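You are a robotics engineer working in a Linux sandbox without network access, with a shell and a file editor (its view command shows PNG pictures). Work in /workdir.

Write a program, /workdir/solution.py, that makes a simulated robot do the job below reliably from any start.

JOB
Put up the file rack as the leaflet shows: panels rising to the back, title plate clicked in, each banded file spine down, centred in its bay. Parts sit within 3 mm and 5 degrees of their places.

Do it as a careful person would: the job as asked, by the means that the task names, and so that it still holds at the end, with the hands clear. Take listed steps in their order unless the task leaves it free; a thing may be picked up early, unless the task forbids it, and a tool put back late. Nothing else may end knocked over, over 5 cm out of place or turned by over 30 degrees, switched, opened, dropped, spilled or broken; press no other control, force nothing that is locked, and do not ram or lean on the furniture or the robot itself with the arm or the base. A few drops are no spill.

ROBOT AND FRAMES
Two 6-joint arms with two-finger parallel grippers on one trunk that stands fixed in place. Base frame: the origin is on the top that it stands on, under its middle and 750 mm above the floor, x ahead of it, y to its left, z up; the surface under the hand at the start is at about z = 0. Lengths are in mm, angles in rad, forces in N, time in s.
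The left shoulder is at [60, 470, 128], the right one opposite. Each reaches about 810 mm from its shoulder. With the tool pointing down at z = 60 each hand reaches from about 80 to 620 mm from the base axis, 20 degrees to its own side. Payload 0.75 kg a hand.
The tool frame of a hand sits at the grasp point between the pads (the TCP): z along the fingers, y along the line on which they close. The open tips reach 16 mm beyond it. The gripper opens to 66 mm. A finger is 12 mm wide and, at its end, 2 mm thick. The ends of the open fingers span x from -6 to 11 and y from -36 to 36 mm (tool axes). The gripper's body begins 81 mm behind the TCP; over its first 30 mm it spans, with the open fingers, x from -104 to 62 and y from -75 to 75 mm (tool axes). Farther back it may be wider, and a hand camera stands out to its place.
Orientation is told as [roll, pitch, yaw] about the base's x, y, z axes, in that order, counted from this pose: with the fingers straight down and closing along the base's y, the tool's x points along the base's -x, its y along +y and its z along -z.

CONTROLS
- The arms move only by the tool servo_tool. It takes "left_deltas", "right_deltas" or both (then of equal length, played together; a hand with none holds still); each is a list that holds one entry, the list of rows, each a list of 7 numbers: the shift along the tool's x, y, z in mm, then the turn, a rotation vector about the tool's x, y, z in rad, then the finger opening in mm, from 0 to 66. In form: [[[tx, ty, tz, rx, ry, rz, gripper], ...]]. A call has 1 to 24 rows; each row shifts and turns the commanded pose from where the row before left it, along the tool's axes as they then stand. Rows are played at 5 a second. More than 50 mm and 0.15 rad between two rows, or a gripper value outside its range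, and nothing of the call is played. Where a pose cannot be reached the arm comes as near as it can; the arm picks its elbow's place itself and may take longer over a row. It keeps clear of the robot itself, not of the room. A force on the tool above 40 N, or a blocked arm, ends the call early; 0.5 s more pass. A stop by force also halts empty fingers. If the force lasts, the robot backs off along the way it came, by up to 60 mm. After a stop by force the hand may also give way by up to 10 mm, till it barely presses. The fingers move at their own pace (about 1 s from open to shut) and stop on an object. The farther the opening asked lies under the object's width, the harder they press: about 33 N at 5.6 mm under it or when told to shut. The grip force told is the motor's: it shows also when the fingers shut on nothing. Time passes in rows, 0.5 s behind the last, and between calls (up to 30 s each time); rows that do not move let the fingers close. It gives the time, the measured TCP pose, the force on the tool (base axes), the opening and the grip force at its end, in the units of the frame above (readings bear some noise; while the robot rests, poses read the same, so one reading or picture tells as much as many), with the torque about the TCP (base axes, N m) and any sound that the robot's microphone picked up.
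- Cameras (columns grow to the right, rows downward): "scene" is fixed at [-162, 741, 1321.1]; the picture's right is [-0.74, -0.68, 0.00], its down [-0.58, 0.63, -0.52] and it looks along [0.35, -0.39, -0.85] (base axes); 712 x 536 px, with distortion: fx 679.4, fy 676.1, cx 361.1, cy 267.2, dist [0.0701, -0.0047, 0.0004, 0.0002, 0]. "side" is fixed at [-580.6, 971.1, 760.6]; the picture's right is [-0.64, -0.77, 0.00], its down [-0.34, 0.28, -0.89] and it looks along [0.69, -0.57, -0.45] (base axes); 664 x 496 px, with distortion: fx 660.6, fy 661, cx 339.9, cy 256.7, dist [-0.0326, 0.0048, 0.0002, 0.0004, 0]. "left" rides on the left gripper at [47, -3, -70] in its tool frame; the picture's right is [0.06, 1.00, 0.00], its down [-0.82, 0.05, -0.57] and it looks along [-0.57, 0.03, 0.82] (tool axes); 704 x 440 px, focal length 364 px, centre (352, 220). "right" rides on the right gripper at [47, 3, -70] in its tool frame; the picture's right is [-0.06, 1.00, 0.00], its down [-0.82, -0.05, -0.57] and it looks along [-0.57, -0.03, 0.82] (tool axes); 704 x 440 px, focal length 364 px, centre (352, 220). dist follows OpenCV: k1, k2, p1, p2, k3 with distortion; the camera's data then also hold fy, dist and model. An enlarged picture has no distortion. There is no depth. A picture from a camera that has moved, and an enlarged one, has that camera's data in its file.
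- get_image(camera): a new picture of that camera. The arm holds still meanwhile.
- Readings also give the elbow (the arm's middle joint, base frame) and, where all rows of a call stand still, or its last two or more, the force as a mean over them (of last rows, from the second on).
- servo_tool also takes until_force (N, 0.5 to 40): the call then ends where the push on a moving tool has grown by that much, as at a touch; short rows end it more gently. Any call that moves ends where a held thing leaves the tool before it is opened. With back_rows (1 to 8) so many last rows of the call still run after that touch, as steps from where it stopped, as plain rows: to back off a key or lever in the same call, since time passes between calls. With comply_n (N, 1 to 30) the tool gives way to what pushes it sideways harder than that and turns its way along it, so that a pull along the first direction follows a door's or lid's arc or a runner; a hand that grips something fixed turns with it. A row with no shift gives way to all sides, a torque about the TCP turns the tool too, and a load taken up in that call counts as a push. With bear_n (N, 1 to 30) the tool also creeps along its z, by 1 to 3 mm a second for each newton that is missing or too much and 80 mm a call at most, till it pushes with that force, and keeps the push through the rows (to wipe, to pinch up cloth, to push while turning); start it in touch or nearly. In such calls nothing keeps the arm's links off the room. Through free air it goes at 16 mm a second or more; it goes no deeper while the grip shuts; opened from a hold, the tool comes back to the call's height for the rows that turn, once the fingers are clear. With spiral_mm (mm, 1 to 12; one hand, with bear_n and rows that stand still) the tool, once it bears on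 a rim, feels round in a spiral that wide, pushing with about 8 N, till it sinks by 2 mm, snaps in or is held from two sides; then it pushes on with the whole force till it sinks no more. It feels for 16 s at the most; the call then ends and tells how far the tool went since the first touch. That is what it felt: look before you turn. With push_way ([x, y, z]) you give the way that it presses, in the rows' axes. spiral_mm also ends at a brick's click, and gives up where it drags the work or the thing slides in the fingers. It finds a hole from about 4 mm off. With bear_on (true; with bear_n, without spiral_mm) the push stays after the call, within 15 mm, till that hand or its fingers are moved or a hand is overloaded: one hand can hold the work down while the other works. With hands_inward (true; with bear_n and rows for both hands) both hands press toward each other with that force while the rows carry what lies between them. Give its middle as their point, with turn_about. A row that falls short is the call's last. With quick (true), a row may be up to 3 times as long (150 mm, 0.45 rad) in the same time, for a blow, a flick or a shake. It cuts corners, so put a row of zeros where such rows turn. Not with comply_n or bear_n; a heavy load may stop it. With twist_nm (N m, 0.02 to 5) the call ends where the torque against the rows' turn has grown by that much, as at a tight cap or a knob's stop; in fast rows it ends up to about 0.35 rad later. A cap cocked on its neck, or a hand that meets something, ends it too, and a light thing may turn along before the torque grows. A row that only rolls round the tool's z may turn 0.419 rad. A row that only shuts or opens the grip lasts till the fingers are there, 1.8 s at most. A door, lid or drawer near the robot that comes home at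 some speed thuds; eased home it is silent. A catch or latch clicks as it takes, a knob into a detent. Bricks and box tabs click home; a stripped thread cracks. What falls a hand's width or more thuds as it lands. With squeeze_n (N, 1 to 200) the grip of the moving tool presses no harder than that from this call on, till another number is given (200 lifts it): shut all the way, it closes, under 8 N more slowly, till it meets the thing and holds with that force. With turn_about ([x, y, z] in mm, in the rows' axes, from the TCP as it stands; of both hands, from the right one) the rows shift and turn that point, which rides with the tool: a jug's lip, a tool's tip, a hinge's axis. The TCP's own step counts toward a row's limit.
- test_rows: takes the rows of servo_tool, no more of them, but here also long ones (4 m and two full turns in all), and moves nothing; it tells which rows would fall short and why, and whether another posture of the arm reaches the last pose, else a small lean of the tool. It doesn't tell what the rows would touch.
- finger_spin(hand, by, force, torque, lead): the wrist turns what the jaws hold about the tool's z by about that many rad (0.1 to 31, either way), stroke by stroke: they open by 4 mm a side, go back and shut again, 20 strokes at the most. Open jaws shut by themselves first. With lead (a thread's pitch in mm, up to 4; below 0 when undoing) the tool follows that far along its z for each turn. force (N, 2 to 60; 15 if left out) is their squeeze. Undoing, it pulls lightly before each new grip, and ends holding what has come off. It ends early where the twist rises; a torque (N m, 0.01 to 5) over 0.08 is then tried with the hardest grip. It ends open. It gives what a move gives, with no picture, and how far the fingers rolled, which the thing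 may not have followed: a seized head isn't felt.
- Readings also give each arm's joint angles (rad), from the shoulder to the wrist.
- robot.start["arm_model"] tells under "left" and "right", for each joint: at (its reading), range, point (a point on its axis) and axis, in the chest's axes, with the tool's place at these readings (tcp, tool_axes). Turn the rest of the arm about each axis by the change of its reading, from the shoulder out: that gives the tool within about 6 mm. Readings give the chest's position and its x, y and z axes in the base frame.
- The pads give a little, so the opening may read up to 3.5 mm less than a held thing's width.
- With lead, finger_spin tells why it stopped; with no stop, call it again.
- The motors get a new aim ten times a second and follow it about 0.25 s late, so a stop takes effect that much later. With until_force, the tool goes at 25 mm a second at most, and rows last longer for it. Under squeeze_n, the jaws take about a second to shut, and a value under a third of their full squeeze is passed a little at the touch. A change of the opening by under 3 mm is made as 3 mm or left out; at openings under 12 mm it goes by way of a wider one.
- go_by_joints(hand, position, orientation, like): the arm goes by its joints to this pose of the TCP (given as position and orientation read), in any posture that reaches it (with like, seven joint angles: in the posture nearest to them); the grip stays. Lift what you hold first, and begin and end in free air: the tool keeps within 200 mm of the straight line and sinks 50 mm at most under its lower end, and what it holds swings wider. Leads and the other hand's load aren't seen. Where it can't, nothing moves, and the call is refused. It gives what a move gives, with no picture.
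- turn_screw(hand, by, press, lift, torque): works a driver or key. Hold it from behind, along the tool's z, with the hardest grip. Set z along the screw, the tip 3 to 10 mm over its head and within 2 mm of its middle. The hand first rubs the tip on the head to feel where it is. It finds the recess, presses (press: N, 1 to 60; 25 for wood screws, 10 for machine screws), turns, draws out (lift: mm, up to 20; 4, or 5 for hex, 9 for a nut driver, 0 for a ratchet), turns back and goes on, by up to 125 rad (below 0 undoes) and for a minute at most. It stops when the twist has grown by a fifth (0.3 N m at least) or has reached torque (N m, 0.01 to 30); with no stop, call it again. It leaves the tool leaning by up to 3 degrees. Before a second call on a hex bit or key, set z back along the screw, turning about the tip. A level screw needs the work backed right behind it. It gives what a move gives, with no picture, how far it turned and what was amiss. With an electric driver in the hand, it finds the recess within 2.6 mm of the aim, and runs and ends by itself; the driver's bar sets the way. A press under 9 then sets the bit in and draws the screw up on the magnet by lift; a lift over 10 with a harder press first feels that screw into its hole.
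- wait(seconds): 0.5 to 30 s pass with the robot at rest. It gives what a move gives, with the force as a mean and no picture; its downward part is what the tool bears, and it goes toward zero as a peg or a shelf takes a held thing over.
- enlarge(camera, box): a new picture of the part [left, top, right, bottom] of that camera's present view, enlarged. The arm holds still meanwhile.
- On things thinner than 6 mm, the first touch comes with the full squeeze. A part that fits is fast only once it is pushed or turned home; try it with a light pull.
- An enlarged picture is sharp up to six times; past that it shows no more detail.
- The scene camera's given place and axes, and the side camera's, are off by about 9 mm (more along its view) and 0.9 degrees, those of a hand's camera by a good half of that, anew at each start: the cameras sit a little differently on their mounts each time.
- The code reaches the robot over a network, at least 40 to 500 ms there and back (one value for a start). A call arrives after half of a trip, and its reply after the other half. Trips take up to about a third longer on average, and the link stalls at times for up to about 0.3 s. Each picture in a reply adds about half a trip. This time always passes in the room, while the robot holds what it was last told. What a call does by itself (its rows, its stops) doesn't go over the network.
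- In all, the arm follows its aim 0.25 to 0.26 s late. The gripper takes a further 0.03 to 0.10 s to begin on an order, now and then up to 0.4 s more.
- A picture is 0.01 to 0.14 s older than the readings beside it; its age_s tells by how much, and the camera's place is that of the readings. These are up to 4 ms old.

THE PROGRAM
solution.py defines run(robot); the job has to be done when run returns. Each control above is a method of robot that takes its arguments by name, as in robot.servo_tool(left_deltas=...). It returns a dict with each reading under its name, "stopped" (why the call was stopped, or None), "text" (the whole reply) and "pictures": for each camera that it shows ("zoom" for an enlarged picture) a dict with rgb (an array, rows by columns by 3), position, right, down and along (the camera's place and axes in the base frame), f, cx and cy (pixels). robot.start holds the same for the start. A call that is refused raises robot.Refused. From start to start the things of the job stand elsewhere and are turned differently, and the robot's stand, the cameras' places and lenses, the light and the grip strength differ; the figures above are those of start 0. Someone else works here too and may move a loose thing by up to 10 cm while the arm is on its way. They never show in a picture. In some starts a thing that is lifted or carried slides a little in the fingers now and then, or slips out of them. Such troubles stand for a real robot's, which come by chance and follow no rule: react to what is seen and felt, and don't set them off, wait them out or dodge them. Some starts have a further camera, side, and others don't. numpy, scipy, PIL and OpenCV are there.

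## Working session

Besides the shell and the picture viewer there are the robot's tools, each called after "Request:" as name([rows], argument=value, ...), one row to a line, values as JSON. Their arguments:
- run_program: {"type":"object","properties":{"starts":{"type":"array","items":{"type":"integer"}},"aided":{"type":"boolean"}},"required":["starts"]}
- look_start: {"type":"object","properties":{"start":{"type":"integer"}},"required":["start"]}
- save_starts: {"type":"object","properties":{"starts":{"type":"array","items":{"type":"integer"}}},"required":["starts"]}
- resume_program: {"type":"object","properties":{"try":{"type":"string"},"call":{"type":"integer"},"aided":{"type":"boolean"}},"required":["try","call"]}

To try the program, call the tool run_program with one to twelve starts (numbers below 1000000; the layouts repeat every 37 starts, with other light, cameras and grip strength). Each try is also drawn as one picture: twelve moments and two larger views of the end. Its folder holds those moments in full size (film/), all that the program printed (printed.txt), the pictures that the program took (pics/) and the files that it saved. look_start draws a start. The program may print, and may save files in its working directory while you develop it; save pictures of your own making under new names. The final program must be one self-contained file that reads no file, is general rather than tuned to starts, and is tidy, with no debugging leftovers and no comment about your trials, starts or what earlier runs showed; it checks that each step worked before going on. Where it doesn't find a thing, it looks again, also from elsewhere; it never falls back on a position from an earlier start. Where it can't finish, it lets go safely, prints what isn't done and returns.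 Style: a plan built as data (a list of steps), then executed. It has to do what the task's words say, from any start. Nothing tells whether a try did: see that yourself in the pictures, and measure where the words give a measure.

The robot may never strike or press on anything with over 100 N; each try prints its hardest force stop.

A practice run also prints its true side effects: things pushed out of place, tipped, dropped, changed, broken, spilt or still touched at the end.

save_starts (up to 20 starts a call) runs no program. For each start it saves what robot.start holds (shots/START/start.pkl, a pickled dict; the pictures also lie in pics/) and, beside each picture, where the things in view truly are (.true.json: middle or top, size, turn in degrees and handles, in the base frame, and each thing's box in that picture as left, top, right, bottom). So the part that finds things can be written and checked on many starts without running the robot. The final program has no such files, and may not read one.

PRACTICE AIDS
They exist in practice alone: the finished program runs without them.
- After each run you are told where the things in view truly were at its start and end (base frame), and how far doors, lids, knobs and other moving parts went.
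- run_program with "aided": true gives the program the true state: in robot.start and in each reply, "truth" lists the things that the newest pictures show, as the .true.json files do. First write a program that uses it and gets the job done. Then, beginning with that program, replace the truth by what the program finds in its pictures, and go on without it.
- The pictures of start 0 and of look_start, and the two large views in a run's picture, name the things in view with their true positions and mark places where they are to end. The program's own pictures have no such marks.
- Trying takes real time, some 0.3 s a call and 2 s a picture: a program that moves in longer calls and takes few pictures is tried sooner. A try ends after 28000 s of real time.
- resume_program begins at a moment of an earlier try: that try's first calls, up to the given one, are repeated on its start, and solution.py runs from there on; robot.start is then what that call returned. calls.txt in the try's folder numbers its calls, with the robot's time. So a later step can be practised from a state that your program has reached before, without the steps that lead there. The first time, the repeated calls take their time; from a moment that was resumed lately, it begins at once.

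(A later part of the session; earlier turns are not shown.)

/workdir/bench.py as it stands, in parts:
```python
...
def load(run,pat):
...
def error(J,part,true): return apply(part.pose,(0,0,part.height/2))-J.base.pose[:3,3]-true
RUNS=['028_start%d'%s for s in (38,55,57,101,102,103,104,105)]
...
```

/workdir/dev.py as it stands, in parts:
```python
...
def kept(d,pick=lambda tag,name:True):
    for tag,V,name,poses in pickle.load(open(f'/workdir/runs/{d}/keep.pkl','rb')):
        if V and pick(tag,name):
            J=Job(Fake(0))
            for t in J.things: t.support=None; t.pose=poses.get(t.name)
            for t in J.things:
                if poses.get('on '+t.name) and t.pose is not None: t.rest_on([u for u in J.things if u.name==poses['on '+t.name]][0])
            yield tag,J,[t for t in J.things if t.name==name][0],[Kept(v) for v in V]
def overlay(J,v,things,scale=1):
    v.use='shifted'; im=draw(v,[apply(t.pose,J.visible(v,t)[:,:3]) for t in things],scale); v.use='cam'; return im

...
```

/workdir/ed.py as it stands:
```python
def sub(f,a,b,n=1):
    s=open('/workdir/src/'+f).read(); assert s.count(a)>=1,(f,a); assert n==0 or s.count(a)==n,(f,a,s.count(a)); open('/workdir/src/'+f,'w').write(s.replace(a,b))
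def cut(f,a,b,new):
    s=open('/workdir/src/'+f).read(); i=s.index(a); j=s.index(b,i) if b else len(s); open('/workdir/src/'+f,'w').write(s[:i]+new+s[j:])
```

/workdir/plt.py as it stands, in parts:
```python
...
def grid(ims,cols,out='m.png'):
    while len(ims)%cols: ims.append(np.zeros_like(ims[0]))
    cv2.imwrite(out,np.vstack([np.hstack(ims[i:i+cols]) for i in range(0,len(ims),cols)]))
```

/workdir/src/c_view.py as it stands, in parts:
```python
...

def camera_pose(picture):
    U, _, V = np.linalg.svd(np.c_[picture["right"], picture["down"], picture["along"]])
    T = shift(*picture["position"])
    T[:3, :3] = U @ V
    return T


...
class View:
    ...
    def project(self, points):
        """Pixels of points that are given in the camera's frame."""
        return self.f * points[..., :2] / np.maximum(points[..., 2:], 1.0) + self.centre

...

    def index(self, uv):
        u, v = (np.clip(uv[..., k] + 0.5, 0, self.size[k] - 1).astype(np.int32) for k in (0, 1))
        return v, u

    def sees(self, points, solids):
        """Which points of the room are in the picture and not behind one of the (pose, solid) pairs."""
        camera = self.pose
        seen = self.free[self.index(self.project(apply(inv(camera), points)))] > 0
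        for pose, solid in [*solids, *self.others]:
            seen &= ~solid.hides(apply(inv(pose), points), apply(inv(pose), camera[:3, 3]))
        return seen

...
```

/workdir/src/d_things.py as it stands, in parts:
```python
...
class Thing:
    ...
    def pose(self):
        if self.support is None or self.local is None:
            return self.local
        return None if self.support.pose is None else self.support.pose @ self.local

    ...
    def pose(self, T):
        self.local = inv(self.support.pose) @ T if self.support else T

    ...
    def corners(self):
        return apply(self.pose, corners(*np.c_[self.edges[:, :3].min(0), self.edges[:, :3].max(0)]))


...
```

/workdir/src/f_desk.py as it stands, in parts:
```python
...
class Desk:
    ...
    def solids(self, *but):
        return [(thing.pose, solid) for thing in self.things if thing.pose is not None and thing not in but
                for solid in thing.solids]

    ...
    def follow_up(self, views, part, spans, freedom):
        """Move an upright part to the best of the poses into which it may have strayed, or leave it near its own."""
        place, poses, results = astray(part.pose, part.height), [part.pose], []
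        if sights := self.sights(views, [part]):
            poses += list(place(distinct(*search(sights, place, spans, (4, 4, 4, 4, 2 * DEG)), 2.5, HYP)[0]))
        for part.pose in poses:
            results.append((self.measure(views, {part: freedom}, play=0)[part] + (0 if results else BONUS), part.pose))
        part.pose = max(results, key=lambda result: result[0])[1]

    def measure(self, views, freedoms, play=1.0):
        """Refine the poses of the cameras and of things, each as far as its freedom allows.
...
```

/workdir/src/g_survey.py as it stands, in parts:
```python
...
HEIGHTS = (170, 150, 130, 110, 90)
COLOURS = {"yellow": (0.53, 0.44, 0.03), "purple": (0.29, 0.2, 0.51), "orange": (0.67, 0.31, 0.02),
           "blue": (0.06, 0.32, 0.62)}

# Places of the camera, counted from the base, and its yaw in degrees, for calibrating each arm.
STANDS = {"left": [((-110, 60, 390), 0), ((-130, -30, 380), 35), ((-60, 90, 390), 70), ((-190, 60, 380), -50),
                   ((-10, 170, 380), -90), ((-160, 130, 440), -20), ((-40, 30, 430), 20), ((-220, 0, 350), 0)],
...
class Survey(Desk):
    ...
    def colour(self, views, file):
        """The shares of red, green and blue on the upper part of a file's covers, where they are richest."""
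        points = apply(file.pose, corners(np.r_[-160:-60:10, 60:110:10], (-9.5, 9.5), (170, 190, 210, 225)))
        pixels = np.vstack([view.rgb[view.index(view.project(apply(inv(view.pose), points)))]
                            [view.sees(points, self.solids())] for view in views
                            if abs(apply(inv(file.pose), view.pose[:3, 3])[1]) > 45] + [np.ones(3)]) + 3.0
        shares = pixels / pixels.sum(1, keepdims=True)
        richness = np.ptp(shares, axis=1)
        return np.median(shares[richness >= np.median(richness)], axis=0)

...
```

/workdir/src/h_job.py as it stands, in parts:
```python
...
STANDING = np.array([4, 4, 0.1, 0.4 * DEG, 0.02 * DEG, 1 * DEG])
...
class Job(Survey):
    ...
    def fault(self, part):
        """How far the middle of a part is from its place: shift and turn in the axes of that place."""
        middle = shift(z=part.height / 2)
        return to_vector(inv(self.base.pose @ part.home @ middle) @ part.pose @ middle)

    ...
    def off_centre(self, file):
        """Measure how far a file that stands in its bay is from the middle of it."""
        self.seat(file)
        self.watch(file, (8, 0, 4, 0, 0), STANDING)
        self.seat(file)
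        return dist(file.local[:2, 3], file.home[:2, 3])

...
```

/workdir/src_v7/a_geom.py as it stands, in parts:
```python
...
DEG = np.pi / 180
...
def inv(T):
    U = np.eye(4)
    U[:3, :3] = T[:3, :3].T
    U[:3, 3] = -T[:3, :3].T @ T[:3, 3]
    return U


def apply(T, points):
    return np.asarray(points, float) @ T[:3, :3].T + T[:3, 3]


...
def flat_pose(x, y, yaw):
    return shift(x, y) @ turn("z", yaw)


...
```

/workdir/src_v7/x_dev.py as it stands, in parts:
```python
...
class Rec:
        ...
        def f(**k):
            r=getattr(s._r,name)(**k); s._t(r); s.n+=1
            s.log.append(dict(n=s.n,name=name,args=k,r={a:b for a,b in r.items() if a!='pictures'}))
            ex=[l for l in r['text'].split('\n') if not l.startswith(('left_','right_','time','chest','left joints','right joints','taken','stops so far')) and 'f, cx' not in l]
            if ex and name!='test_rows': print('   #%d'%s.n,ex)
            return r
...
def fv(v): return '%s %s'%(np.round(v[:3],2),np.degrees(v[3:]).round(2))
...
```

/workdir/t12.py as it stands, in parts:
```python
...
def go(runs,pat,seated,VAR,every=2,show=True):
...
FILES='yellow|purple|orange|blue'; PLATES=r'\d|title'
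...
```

View /workdir/m.png

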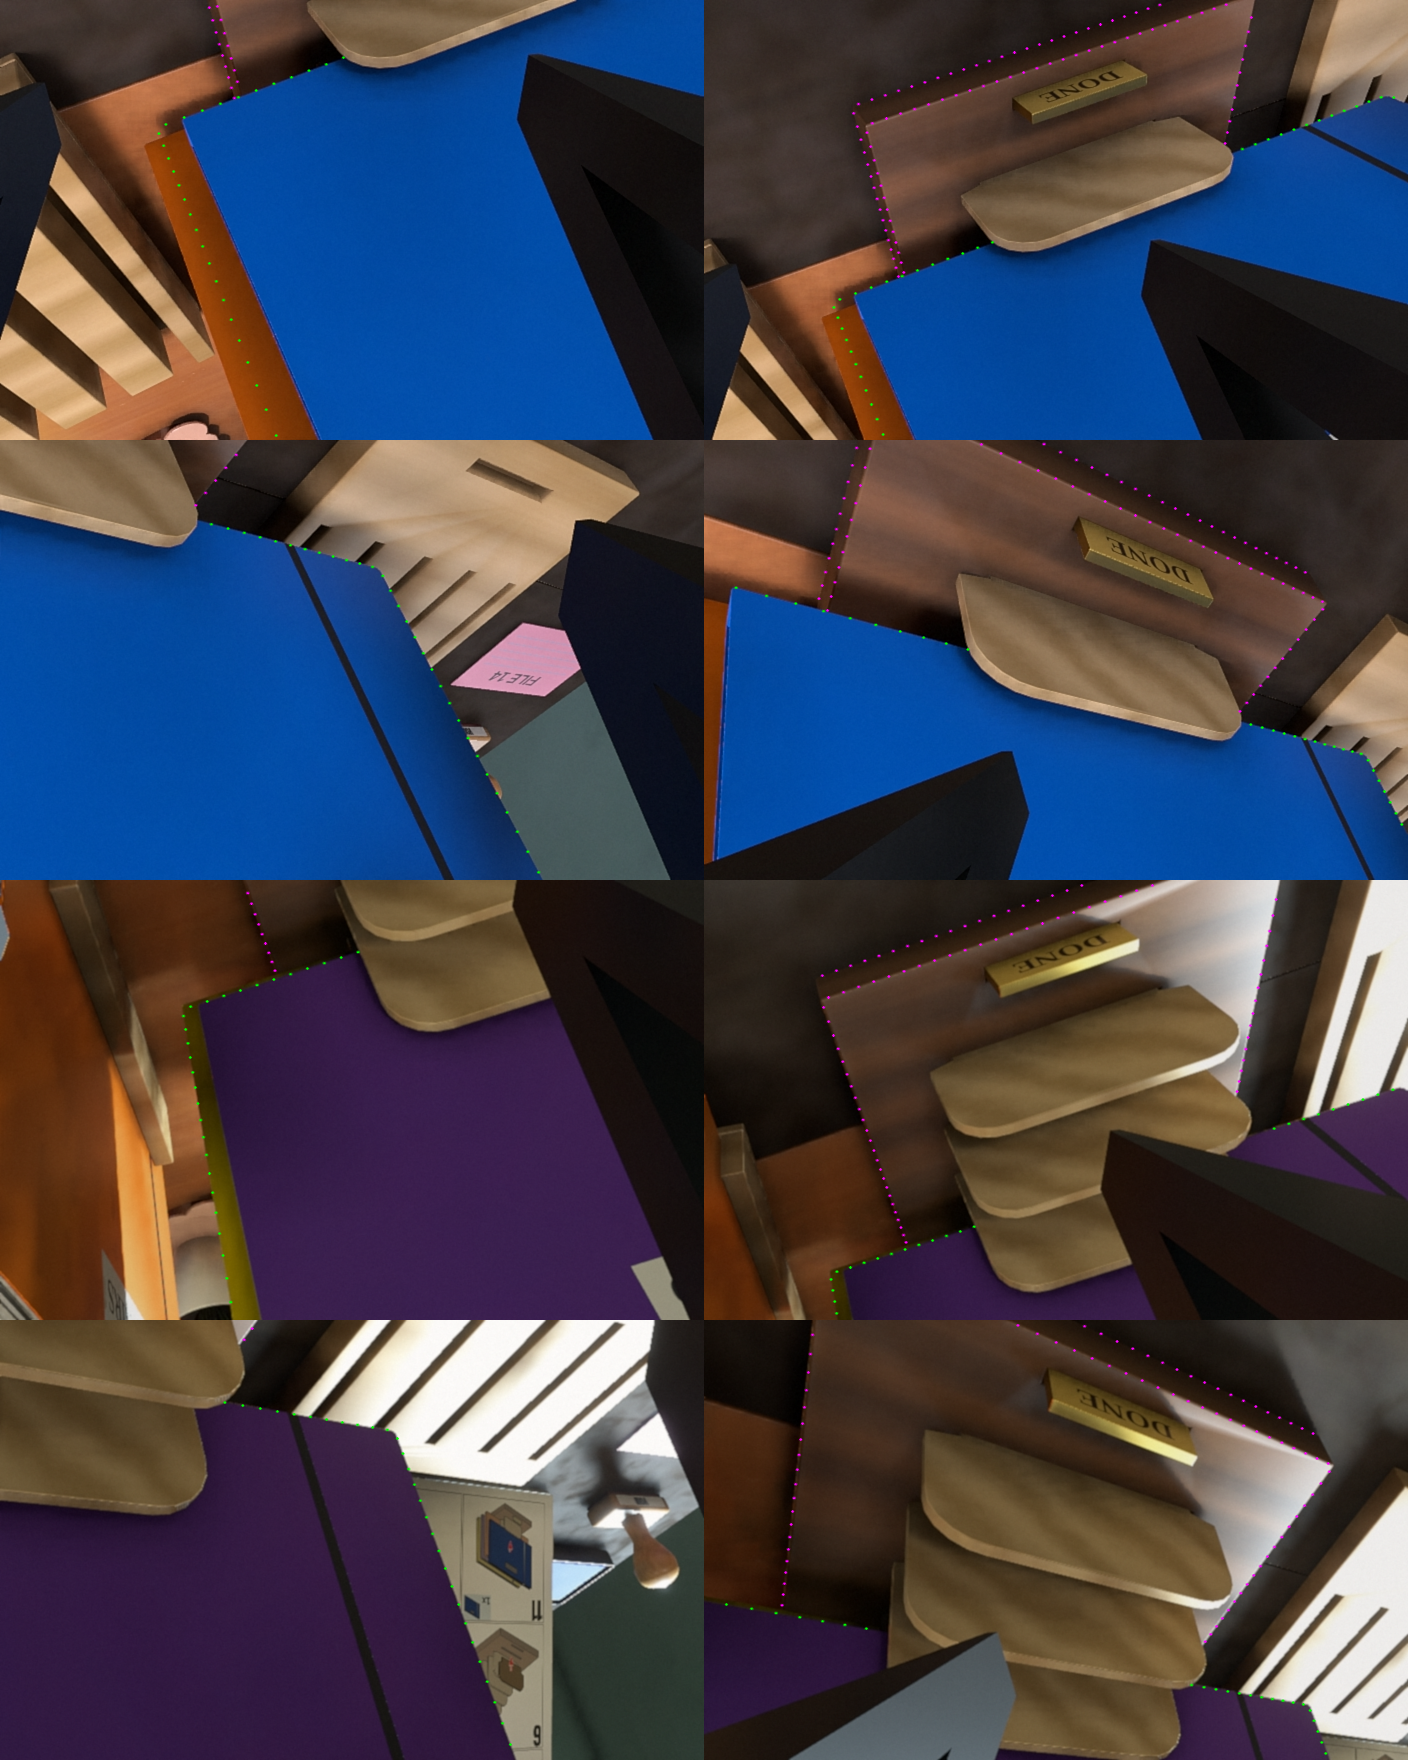

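```bash
cd /workdir; cat > t1.py <<'E'
from t12 import *
ims=[]
def chroma(rgb): p=rgb+np.float32(3); return p/p.sum(-1,keepdims=True)
for run in RUNS:
  if '104' in run: continue
  found={}
  for tag,J,part,V in kept(run,lambda tag,name: tag=='found' and 'yellow' in name):
    found={f.name:J.colour(V,f) for f in J.files}; break
  for pat in FILES.split('|'):
    J,part,V,true,e0,l=[c for c in load(run,pat)][0]
    P=apply(part.pose,corners(np.r_[-170:171:10],(9,),np.r_[8:150:10]))
    px=np.vstack([v.rgb[v.index(v.project(apply(inv(v.pose),P)))][v.sees(P,J.solids())] for v in V]); c=chroma(px); m=np.median(c,0)
    print(run[9:],pat,len(c),m,'nominal %.2f found %.2f'%(dist(m,part.colour),dist(m,found[part.name])),np.percentile(norm(c-m,axis=1),[50,80,90]))
    if run[9:] in('101','105') :
        for v in V[::2]:
            g=np.clip(1-norm(chroma(cv2.GaussianBlur(v.rgb,(0,0),.8))-m,axis=-1)/.2,0,1)
            ims+=[cv2.resize(x,None,fx=.55,fy=.55,interpolation=cv2.INTER_AREA) for x in (v.rgb[...,::-1],np.dstack([(g*255).astype(np.uint8)]*3))]
grid(ims,4)
E
python t1.py
```

```text
38 yellow 402 [0.53 0.46 0.01] nominal 0.03 found 0.03 [0.   0.01 0.01]
38 purple 536 [0.33 0.19 0.48] nominal 0.05 found 0.17 [0.01 0.01 0.02]
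38 orange 707 [0.65 0.31 0.05] nominal 0.03 found 0.03 [0.01 0.01 0.02]
38 blue 933 [0.03 0.32 0.65] nominal 0.04 found 0.10 [0.01 0.03 0.07]
55 yellow 425 [0.53 0.46 0.01] nominal 0.02 found 0.02 [0.01 0.01 0.01]
55 purple 527 [0.33 0.18 0.48] nominal 0.05 found 0.19 [0.01 0.02 0.04]
55 orange 708 [0.65 0.3  0.04] nominal 0.03 found 0.01 [0.01 0.02 0.03]
55 blue 904 [0.03 0.32 0.65] nominal 0.04 found 0.09 [0.02 0.03 0.1 ]
57 yellow 434 [0.52 0.47 0.01] nominal 0.04 found 0.04 [0.   0.01 0.01]
57 purple 566 [0.32 0.19 0.49] nominal 0.04 found 0.11 [0.01 0.02 0.03]
57 orange 811 [0.64 0.31 0.05] nominal 0.04 found 0.03 [0.01 0.02 0.03]
57 blue 1050 [0.03 0.32 0.65] nominal 0.04 found 0.07 [0.02 0.05 0.11]
101 yellow 437 [0.54 0.45 0.01] nominal 0.02 found 0.06 [0.01 0.01 0.02]
101 purple 569 [0.36 0.19 0.45] nominal 0.09 found 0.18 [0.01 0.03 0.05]
101 orange 757 [0.66 0.3  0.04] nominal 0.02 found 0.01 [0.01 0.03 0.08]
101 blue 983 [0.04 0.34 0.62] nominal 0.03 found 0.10 [0.02 0.06 0.15]
102 yellow 431 [0.53 0.46 0.01] nominal 0.03 found 0.13 [0.   0.01 0.01]
102 purple 586 [0.33 0.18 0.49] nominal 0.04 found 0.14 [0.01 0.02 0.03]
102 orange 814 [0.65 0.3  0.05] nominal 0.03 found 0.02 [0.01 0.02 0.04]
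102 blue 1059 [0.03 0.31 0.66] nominal 0.05 found 0.07 [0.02 0.05 0.13]
103 yellow 439 [0.53 0.46 0.01] nominal 0.03 found 0.06 [0.   0.01 0.01]
103 purple 589 [0.33 0.19 0.48] nominal 0.05 found 0.11 [0.01 0.02 0.03]
103 orange 774 [0.66 0.3  0.04] nominal 0.03 found 0.02 [0.01 0.01 0.02]
103 blue 1047 [0.03 0.32 0.65] nominal 0.05 found 0.10 [0.01 0.03 0.05]
105 yellow 412 [0.52 0.47 0.01] nominal 0.04 found 0.09 [0.   0.01 0.02]
105 purple 542 [0.33 0.19 0.47] nominal 0.06 found 0.17 [0.01 0.02 0.03]
105 orange 705 [0.65 0.31 0.04] nominal 0.03 found 0.02 [0.01 0.02 0.03]
105 blue 921 [0.02 0.33 0.64] nominal 0.04 found 0.16 [0.01 0.05 0.16]
```

View /workdir/m.png

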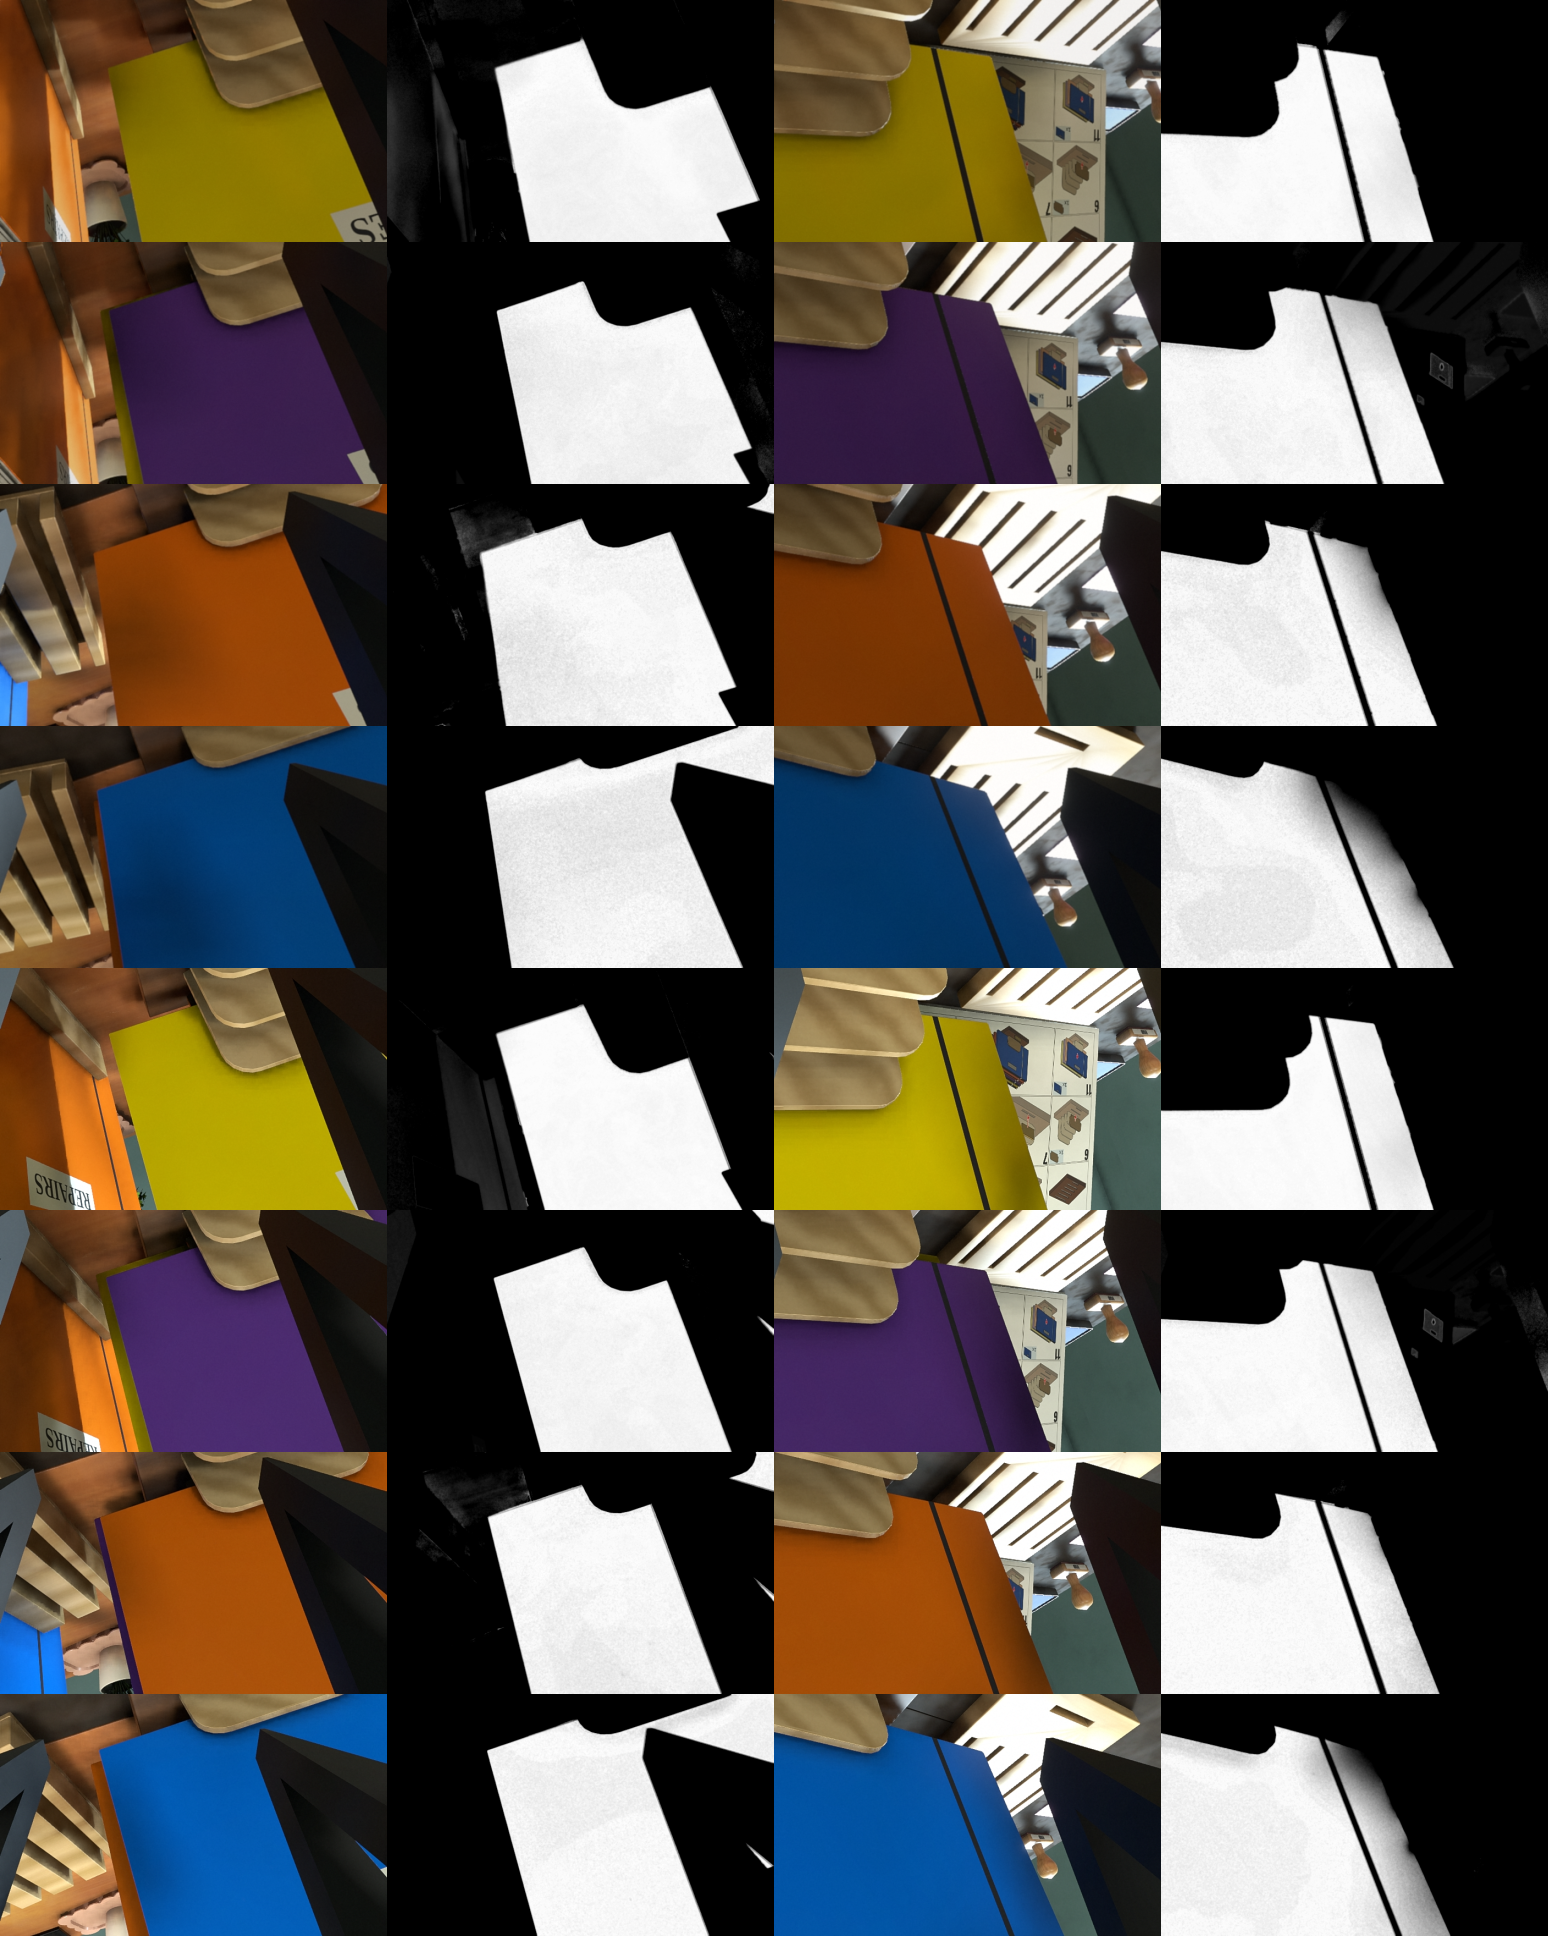

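```bash
cd /workdir; python - <<'E'
from ed import *
sub('c_view.py','''    def index(self, uv):''','''    def only(self, colour):
        """This view in black and white: white where no other known colour is nearer than this one."""
        view, shares = copy(self), colour_shares(cv2.GaussianBlur(self.rgb, (0, 0), 1))
        misses = [norm(shares - np.float32(known), axis=2) for known in (colour, *COLOURS.values(), *GREY_AND_WOOD)]
        view.rgb = np.dstack([np.uint8(255) * (np.argmin(misses, axis=0) == 0)] * 3)
        return view

    def index(self, uv):''')
sub('c_view.py','''def camera_pose(picture):''','''# Shares of red, green and blue. The files are listed from the back of the rack to its front, as in the leaflet.
COLOURS = {"yellow": (0.53, 0.44, 0.03), "purple": (0.31, 0.2, 0.49), "orange": (0.66, 0.31, 0.03),
           "blue": (0.05, 0.32, 0.63)}
GREY_AND_WOOD = ((0.33, 0.33, 0.33), (0.52, 0.31, 0.17))


def colour_shares(pixels):
    return (pixels + np.float32(3)) / (pixels + np.float32(3)).sum(-1, keepdims=True)


def camera_pose(picture):''')
cut('g_survey.py','COLOURS = {','\n# Places of the camera','')
sub('g_survey.py','''> 45] + [np.ones(3)]) + 3.0
        shares = pixels / pixels.sum(1, keepdims=True)
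''','''> 45] + [np.ones(3)])
        shares = colour_shares(pixels)
''')
sub('f_desk.py','''[part.pose], []
        if sights''','''[part.pose], []
        views = views + [view.only(part.colour) for view in views if part.colour]
        if sights''')
E
cat > t14.py <<'E'
from t12 import *
if sys.argv[1]=='0':
    go(RUNS,FILES,True,{'now':{},'loose':{'STANDING':np.array([4,4,.6,.4*DEG,.4*DEG,1*DEG])}},show=1.5)
else:
    go(RUNS,FILES,False,{'now':{}},1,show=1.5)
E
export OMP_NUM_THREADS=1 OPENBLAS_NUM_THREADS=1; (python t14.py 0 > o0.txt 2>&1 & python t14.py 1 > o1.txt 2>&1; wait); cat o0.txt o1.txt
```

```text
38 yel  [ 1.9 -0.  -0.5] sh 0.91/0.96  [ 0.7  0.1 -0.5] 0.91/0.97 4.0s |  [ 1.8 -0.1 -1.4] 0.91/0.93 3.7s
102 ora  [ 4.8 -1.1 -3.5] sh 0.91/0.83  [ 2.5 -1.2 -3.5] 0.98/0.86 4.1s |  [ 2.1 -1.4 -2.3] 1.00/0.93 4.3s
102 ora  [ 2.9 -0.7 -0.5] sh 0.86/0.81  [-2.  -0.6 -0.5] 0.98/0.76 4.2s |  [ 0.4 -1.2  0.1] 0.97/0.96 4.1s
102 blu  [ 6.6 -0.7 -0.5] sh 0.85/0.86  [ 1.2 -1.1 -0.5] 0.99/0.97 4.1s |  [ 1.3 -1.6 -0.5] 0.99/1.00 4.0s
103 yel  [ 0.6 -1.6 -0.5] sh 0.97/0.99  [ 0.2 -1.3 -0.5] 0.97/0.97 4.2s |  [ 0.1 -1.5 -0.3] 0.97/0.98 4.3s
103 pur  [ 0.1 -1.3 -0.5] sh 0.97/0.95  [-0.7 -1.2 -0.5] 0.97/0.99 4.4s |  [-0.7 -1.6  0.2] 0.97/1.00 4.2s
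105 ora  [ 2.4  0.5 -0.5] sh 0.86/0.91  [ 3.5  0.2 -0.6] 0.93/0.71 4.4s |  [ 2.9  0.3 -2.3] 0.93/0.71 4.2s
105 blu  [ 5.4 -1.1 -0.5] sh 0.88/0.94  [ 7.5 -2.1 -0.5] 0.88/0.75 4.3s |  [ 7.3 -2.1  0.1] 0.89/0.78 4.1s
105 blu  [ 9.5 -1.6 -0.5] sh 0.84/0.86  [ 3.6 -0.1 -0.5] 0.89/0.88 4.6s |  [ 4.7 -0.5  0.1] 0.89/0.83 3.9s
now 56 mean [ 0.47 -0.08 -0.55] sd [1.29 0.64 0.4 ] max [7.54 2.1  3.48] refused 1
loose 56 mean [ 0.48 -0.24 -0.37] sd [1.29 0.7  0.61] max [7.32 2.1  2.35] refused 1
38 blu  [ 0.6 -1.4  0.5] sh 0.96/0.98  [ 1.1 -1.9 -0.3] 0.99/0.99 4.1s
38 blu  [ 1.1 -0.9  0.8] sh 0.97/0.99  [ 1.1 -1.5 -0.3] 0.97/0.89 4.1s
55 yel  [ 1.7  1.7 -4. ] sh 0.95/0.85  [ 0.1  2.4 -0.1] 0.98/0.96 4.0s
57 blu  [ 1.5 -0.7  1.4] sh 0.94/0.84  [ 2.  -0.7  1.2] 0.97/0.85 3.8s
101 ora     [0.1 0.7 0.8] sh 0.95/0.95  [ 6.6 -2.1 -6.7] 0.95/0.83 3.9s
101 ora  [ 1.8  0.4 -1.2] sh 0.97/0.86  [ 0.6 -2.1 -0.7] 0.96/0.87 4.1s
101 blu     [6.6 2.2 1.4] sh 0.66/0.91  [ 1.7  1.2 -0.2] 0.99/0.94 3.8s
102 yel  [ 6.   0.4 -3.7] sh 0.88/0.84  [ 1.4 -1.1 -1.8] 0.97/0.86 3.7s
102 pur  [ 1.1 -0.3  2.5] sh 0.88/0.79  [-0.5 -0.   1.6] 0.96/1.00 4.1s
105 ora     [1.1 0.7 1.6] sh 0.88/0.93  [-0.   1.   2.3] 0.90/0.93 4.3s
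105 blu  [ 4.6 -0.8  2.9] sh 0.90/0.87  [ 1.6 -1.   0.9] 0.93/0.91 4.5s
105 blu  [ 1.1 -1.1  3.3] sh 0.81/0.88  [ 2.2 -0.8  1.2] 0.91/0.91 4.1s
105 blu  [ 4.3 -0.4  3.5] sh 0.84/0.86     [1.6 0.2 1. ] 0.89/1.00 4.4s
now 54 mean [ 0.65 -0.34  0.28] sd [1.06 0.91 1.2 ] max [6.58 2.39 6.69] refused 0
```

```bash
cd /workdir; cat > t1.py <<'E'
from t12 import *
ims=[]
for run,pat,key in (('028_start105','blue','9.5 -1.6'),('028_start105','orange','2.4  0.5')):
    J,part,V,true,e0,l=[c for c in load(run,pat) if key in c[-1]][0]
    print(l); dev.NOTE=lambda t,J,p,s,v: print(error(J,p,true),s[p],s[J.base],fv(J.fault(p)))
    P=part.pose
    with suppress(Trouble): J.off_centre(part)
    ims+=[overlay(J,v,[part,J.base,J.panels[-1],J.title],1.0) for v in V]
    for yaw in (-1.5,-.75,0,.75,1.5):
        part.local=part.home@flat_pose(*(inv(J.base.pose@part.home)@P)[:2,3],yaw*DEG); print(yaw,J.measure(V,{part:STANDING},0)[part],error(J,part,true),fv(J.fault(part)))
grid(ims,2)
E
python t1.py
```

```text
  watch blue f sh 0.84/0.86 err [ 9.5 -1.6 -0.5] t0 lean 00000 fault [-1.71 -4.52 -0.02] [0.07 0.   0.21]

[ 5.8  -0.93 -0.46] 0.8253968253968254 0.8761061946902655 [-0.94 -0.81  0.02] [ 0.71 -0.    0.15]
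-1.5 0.9767441860465116 [ 1.04  0.7  -0.45] [0.69 3.95 0.03] [ 0.46 -0.01 -1.72]
-0.75 0.7265625 [-1.1   0.79 -0.49] [ 0.78  6.09 -0.01] [ 0.23  0.   -1.07]
0 0.6946564885496184 [-2.09  0.86 -0.47] [0.85 7.08 0.01] [-0.23  0.   -1.02]
0.75 0.6106870229007634 [ 0.96 -0.15 -0.48] [-0.16  4.03 -0.  ] [0.35 0.01 0.42]
1.5 0.6124031007751938 [-0.11 -0.74 -0.49] [-0.75  5.1  -0.01] [0.37 0.01 1.86]
  watch orange sh 0.86/0.91 err [ 2.4  0.5 -0.5] t0 lean 00000 fault [-0.52 -0.39  0.01] [0.01 0.   0.12]

[ 0.08  0.56 -0.45] 1.0 0.9105691056910569 [-0.46  1.93  0.05] [ 0.37 -0.    1.08]
-1.5 0.6578947368421053 [ 0.68  1.28 -0.51] [0.26 1.33 0.  ] [ 0.09  0.   -1.27]
-0.75 0.7130434782608696 [ 2.05  0.63 -0.53] [-0.38 -0.04 -0.02] [ 0.42  0.   -0.04]
0 0.9824561403508771 [ 0.07  0.56 -0.48] [-0.46  1.93  0.03] [ 0.36 -0.    1.08]
0.75 0.9826086956521739 [ 0.04  0.56 -0.48] [-0.46  1.97  0.03] [ 0.34 -0.    1.08]
1.5 0.9826086956521739 [ 0.04  0.56 -0.48] [-0.45  1.97  0.03] [0.34 0.   1.08]
```

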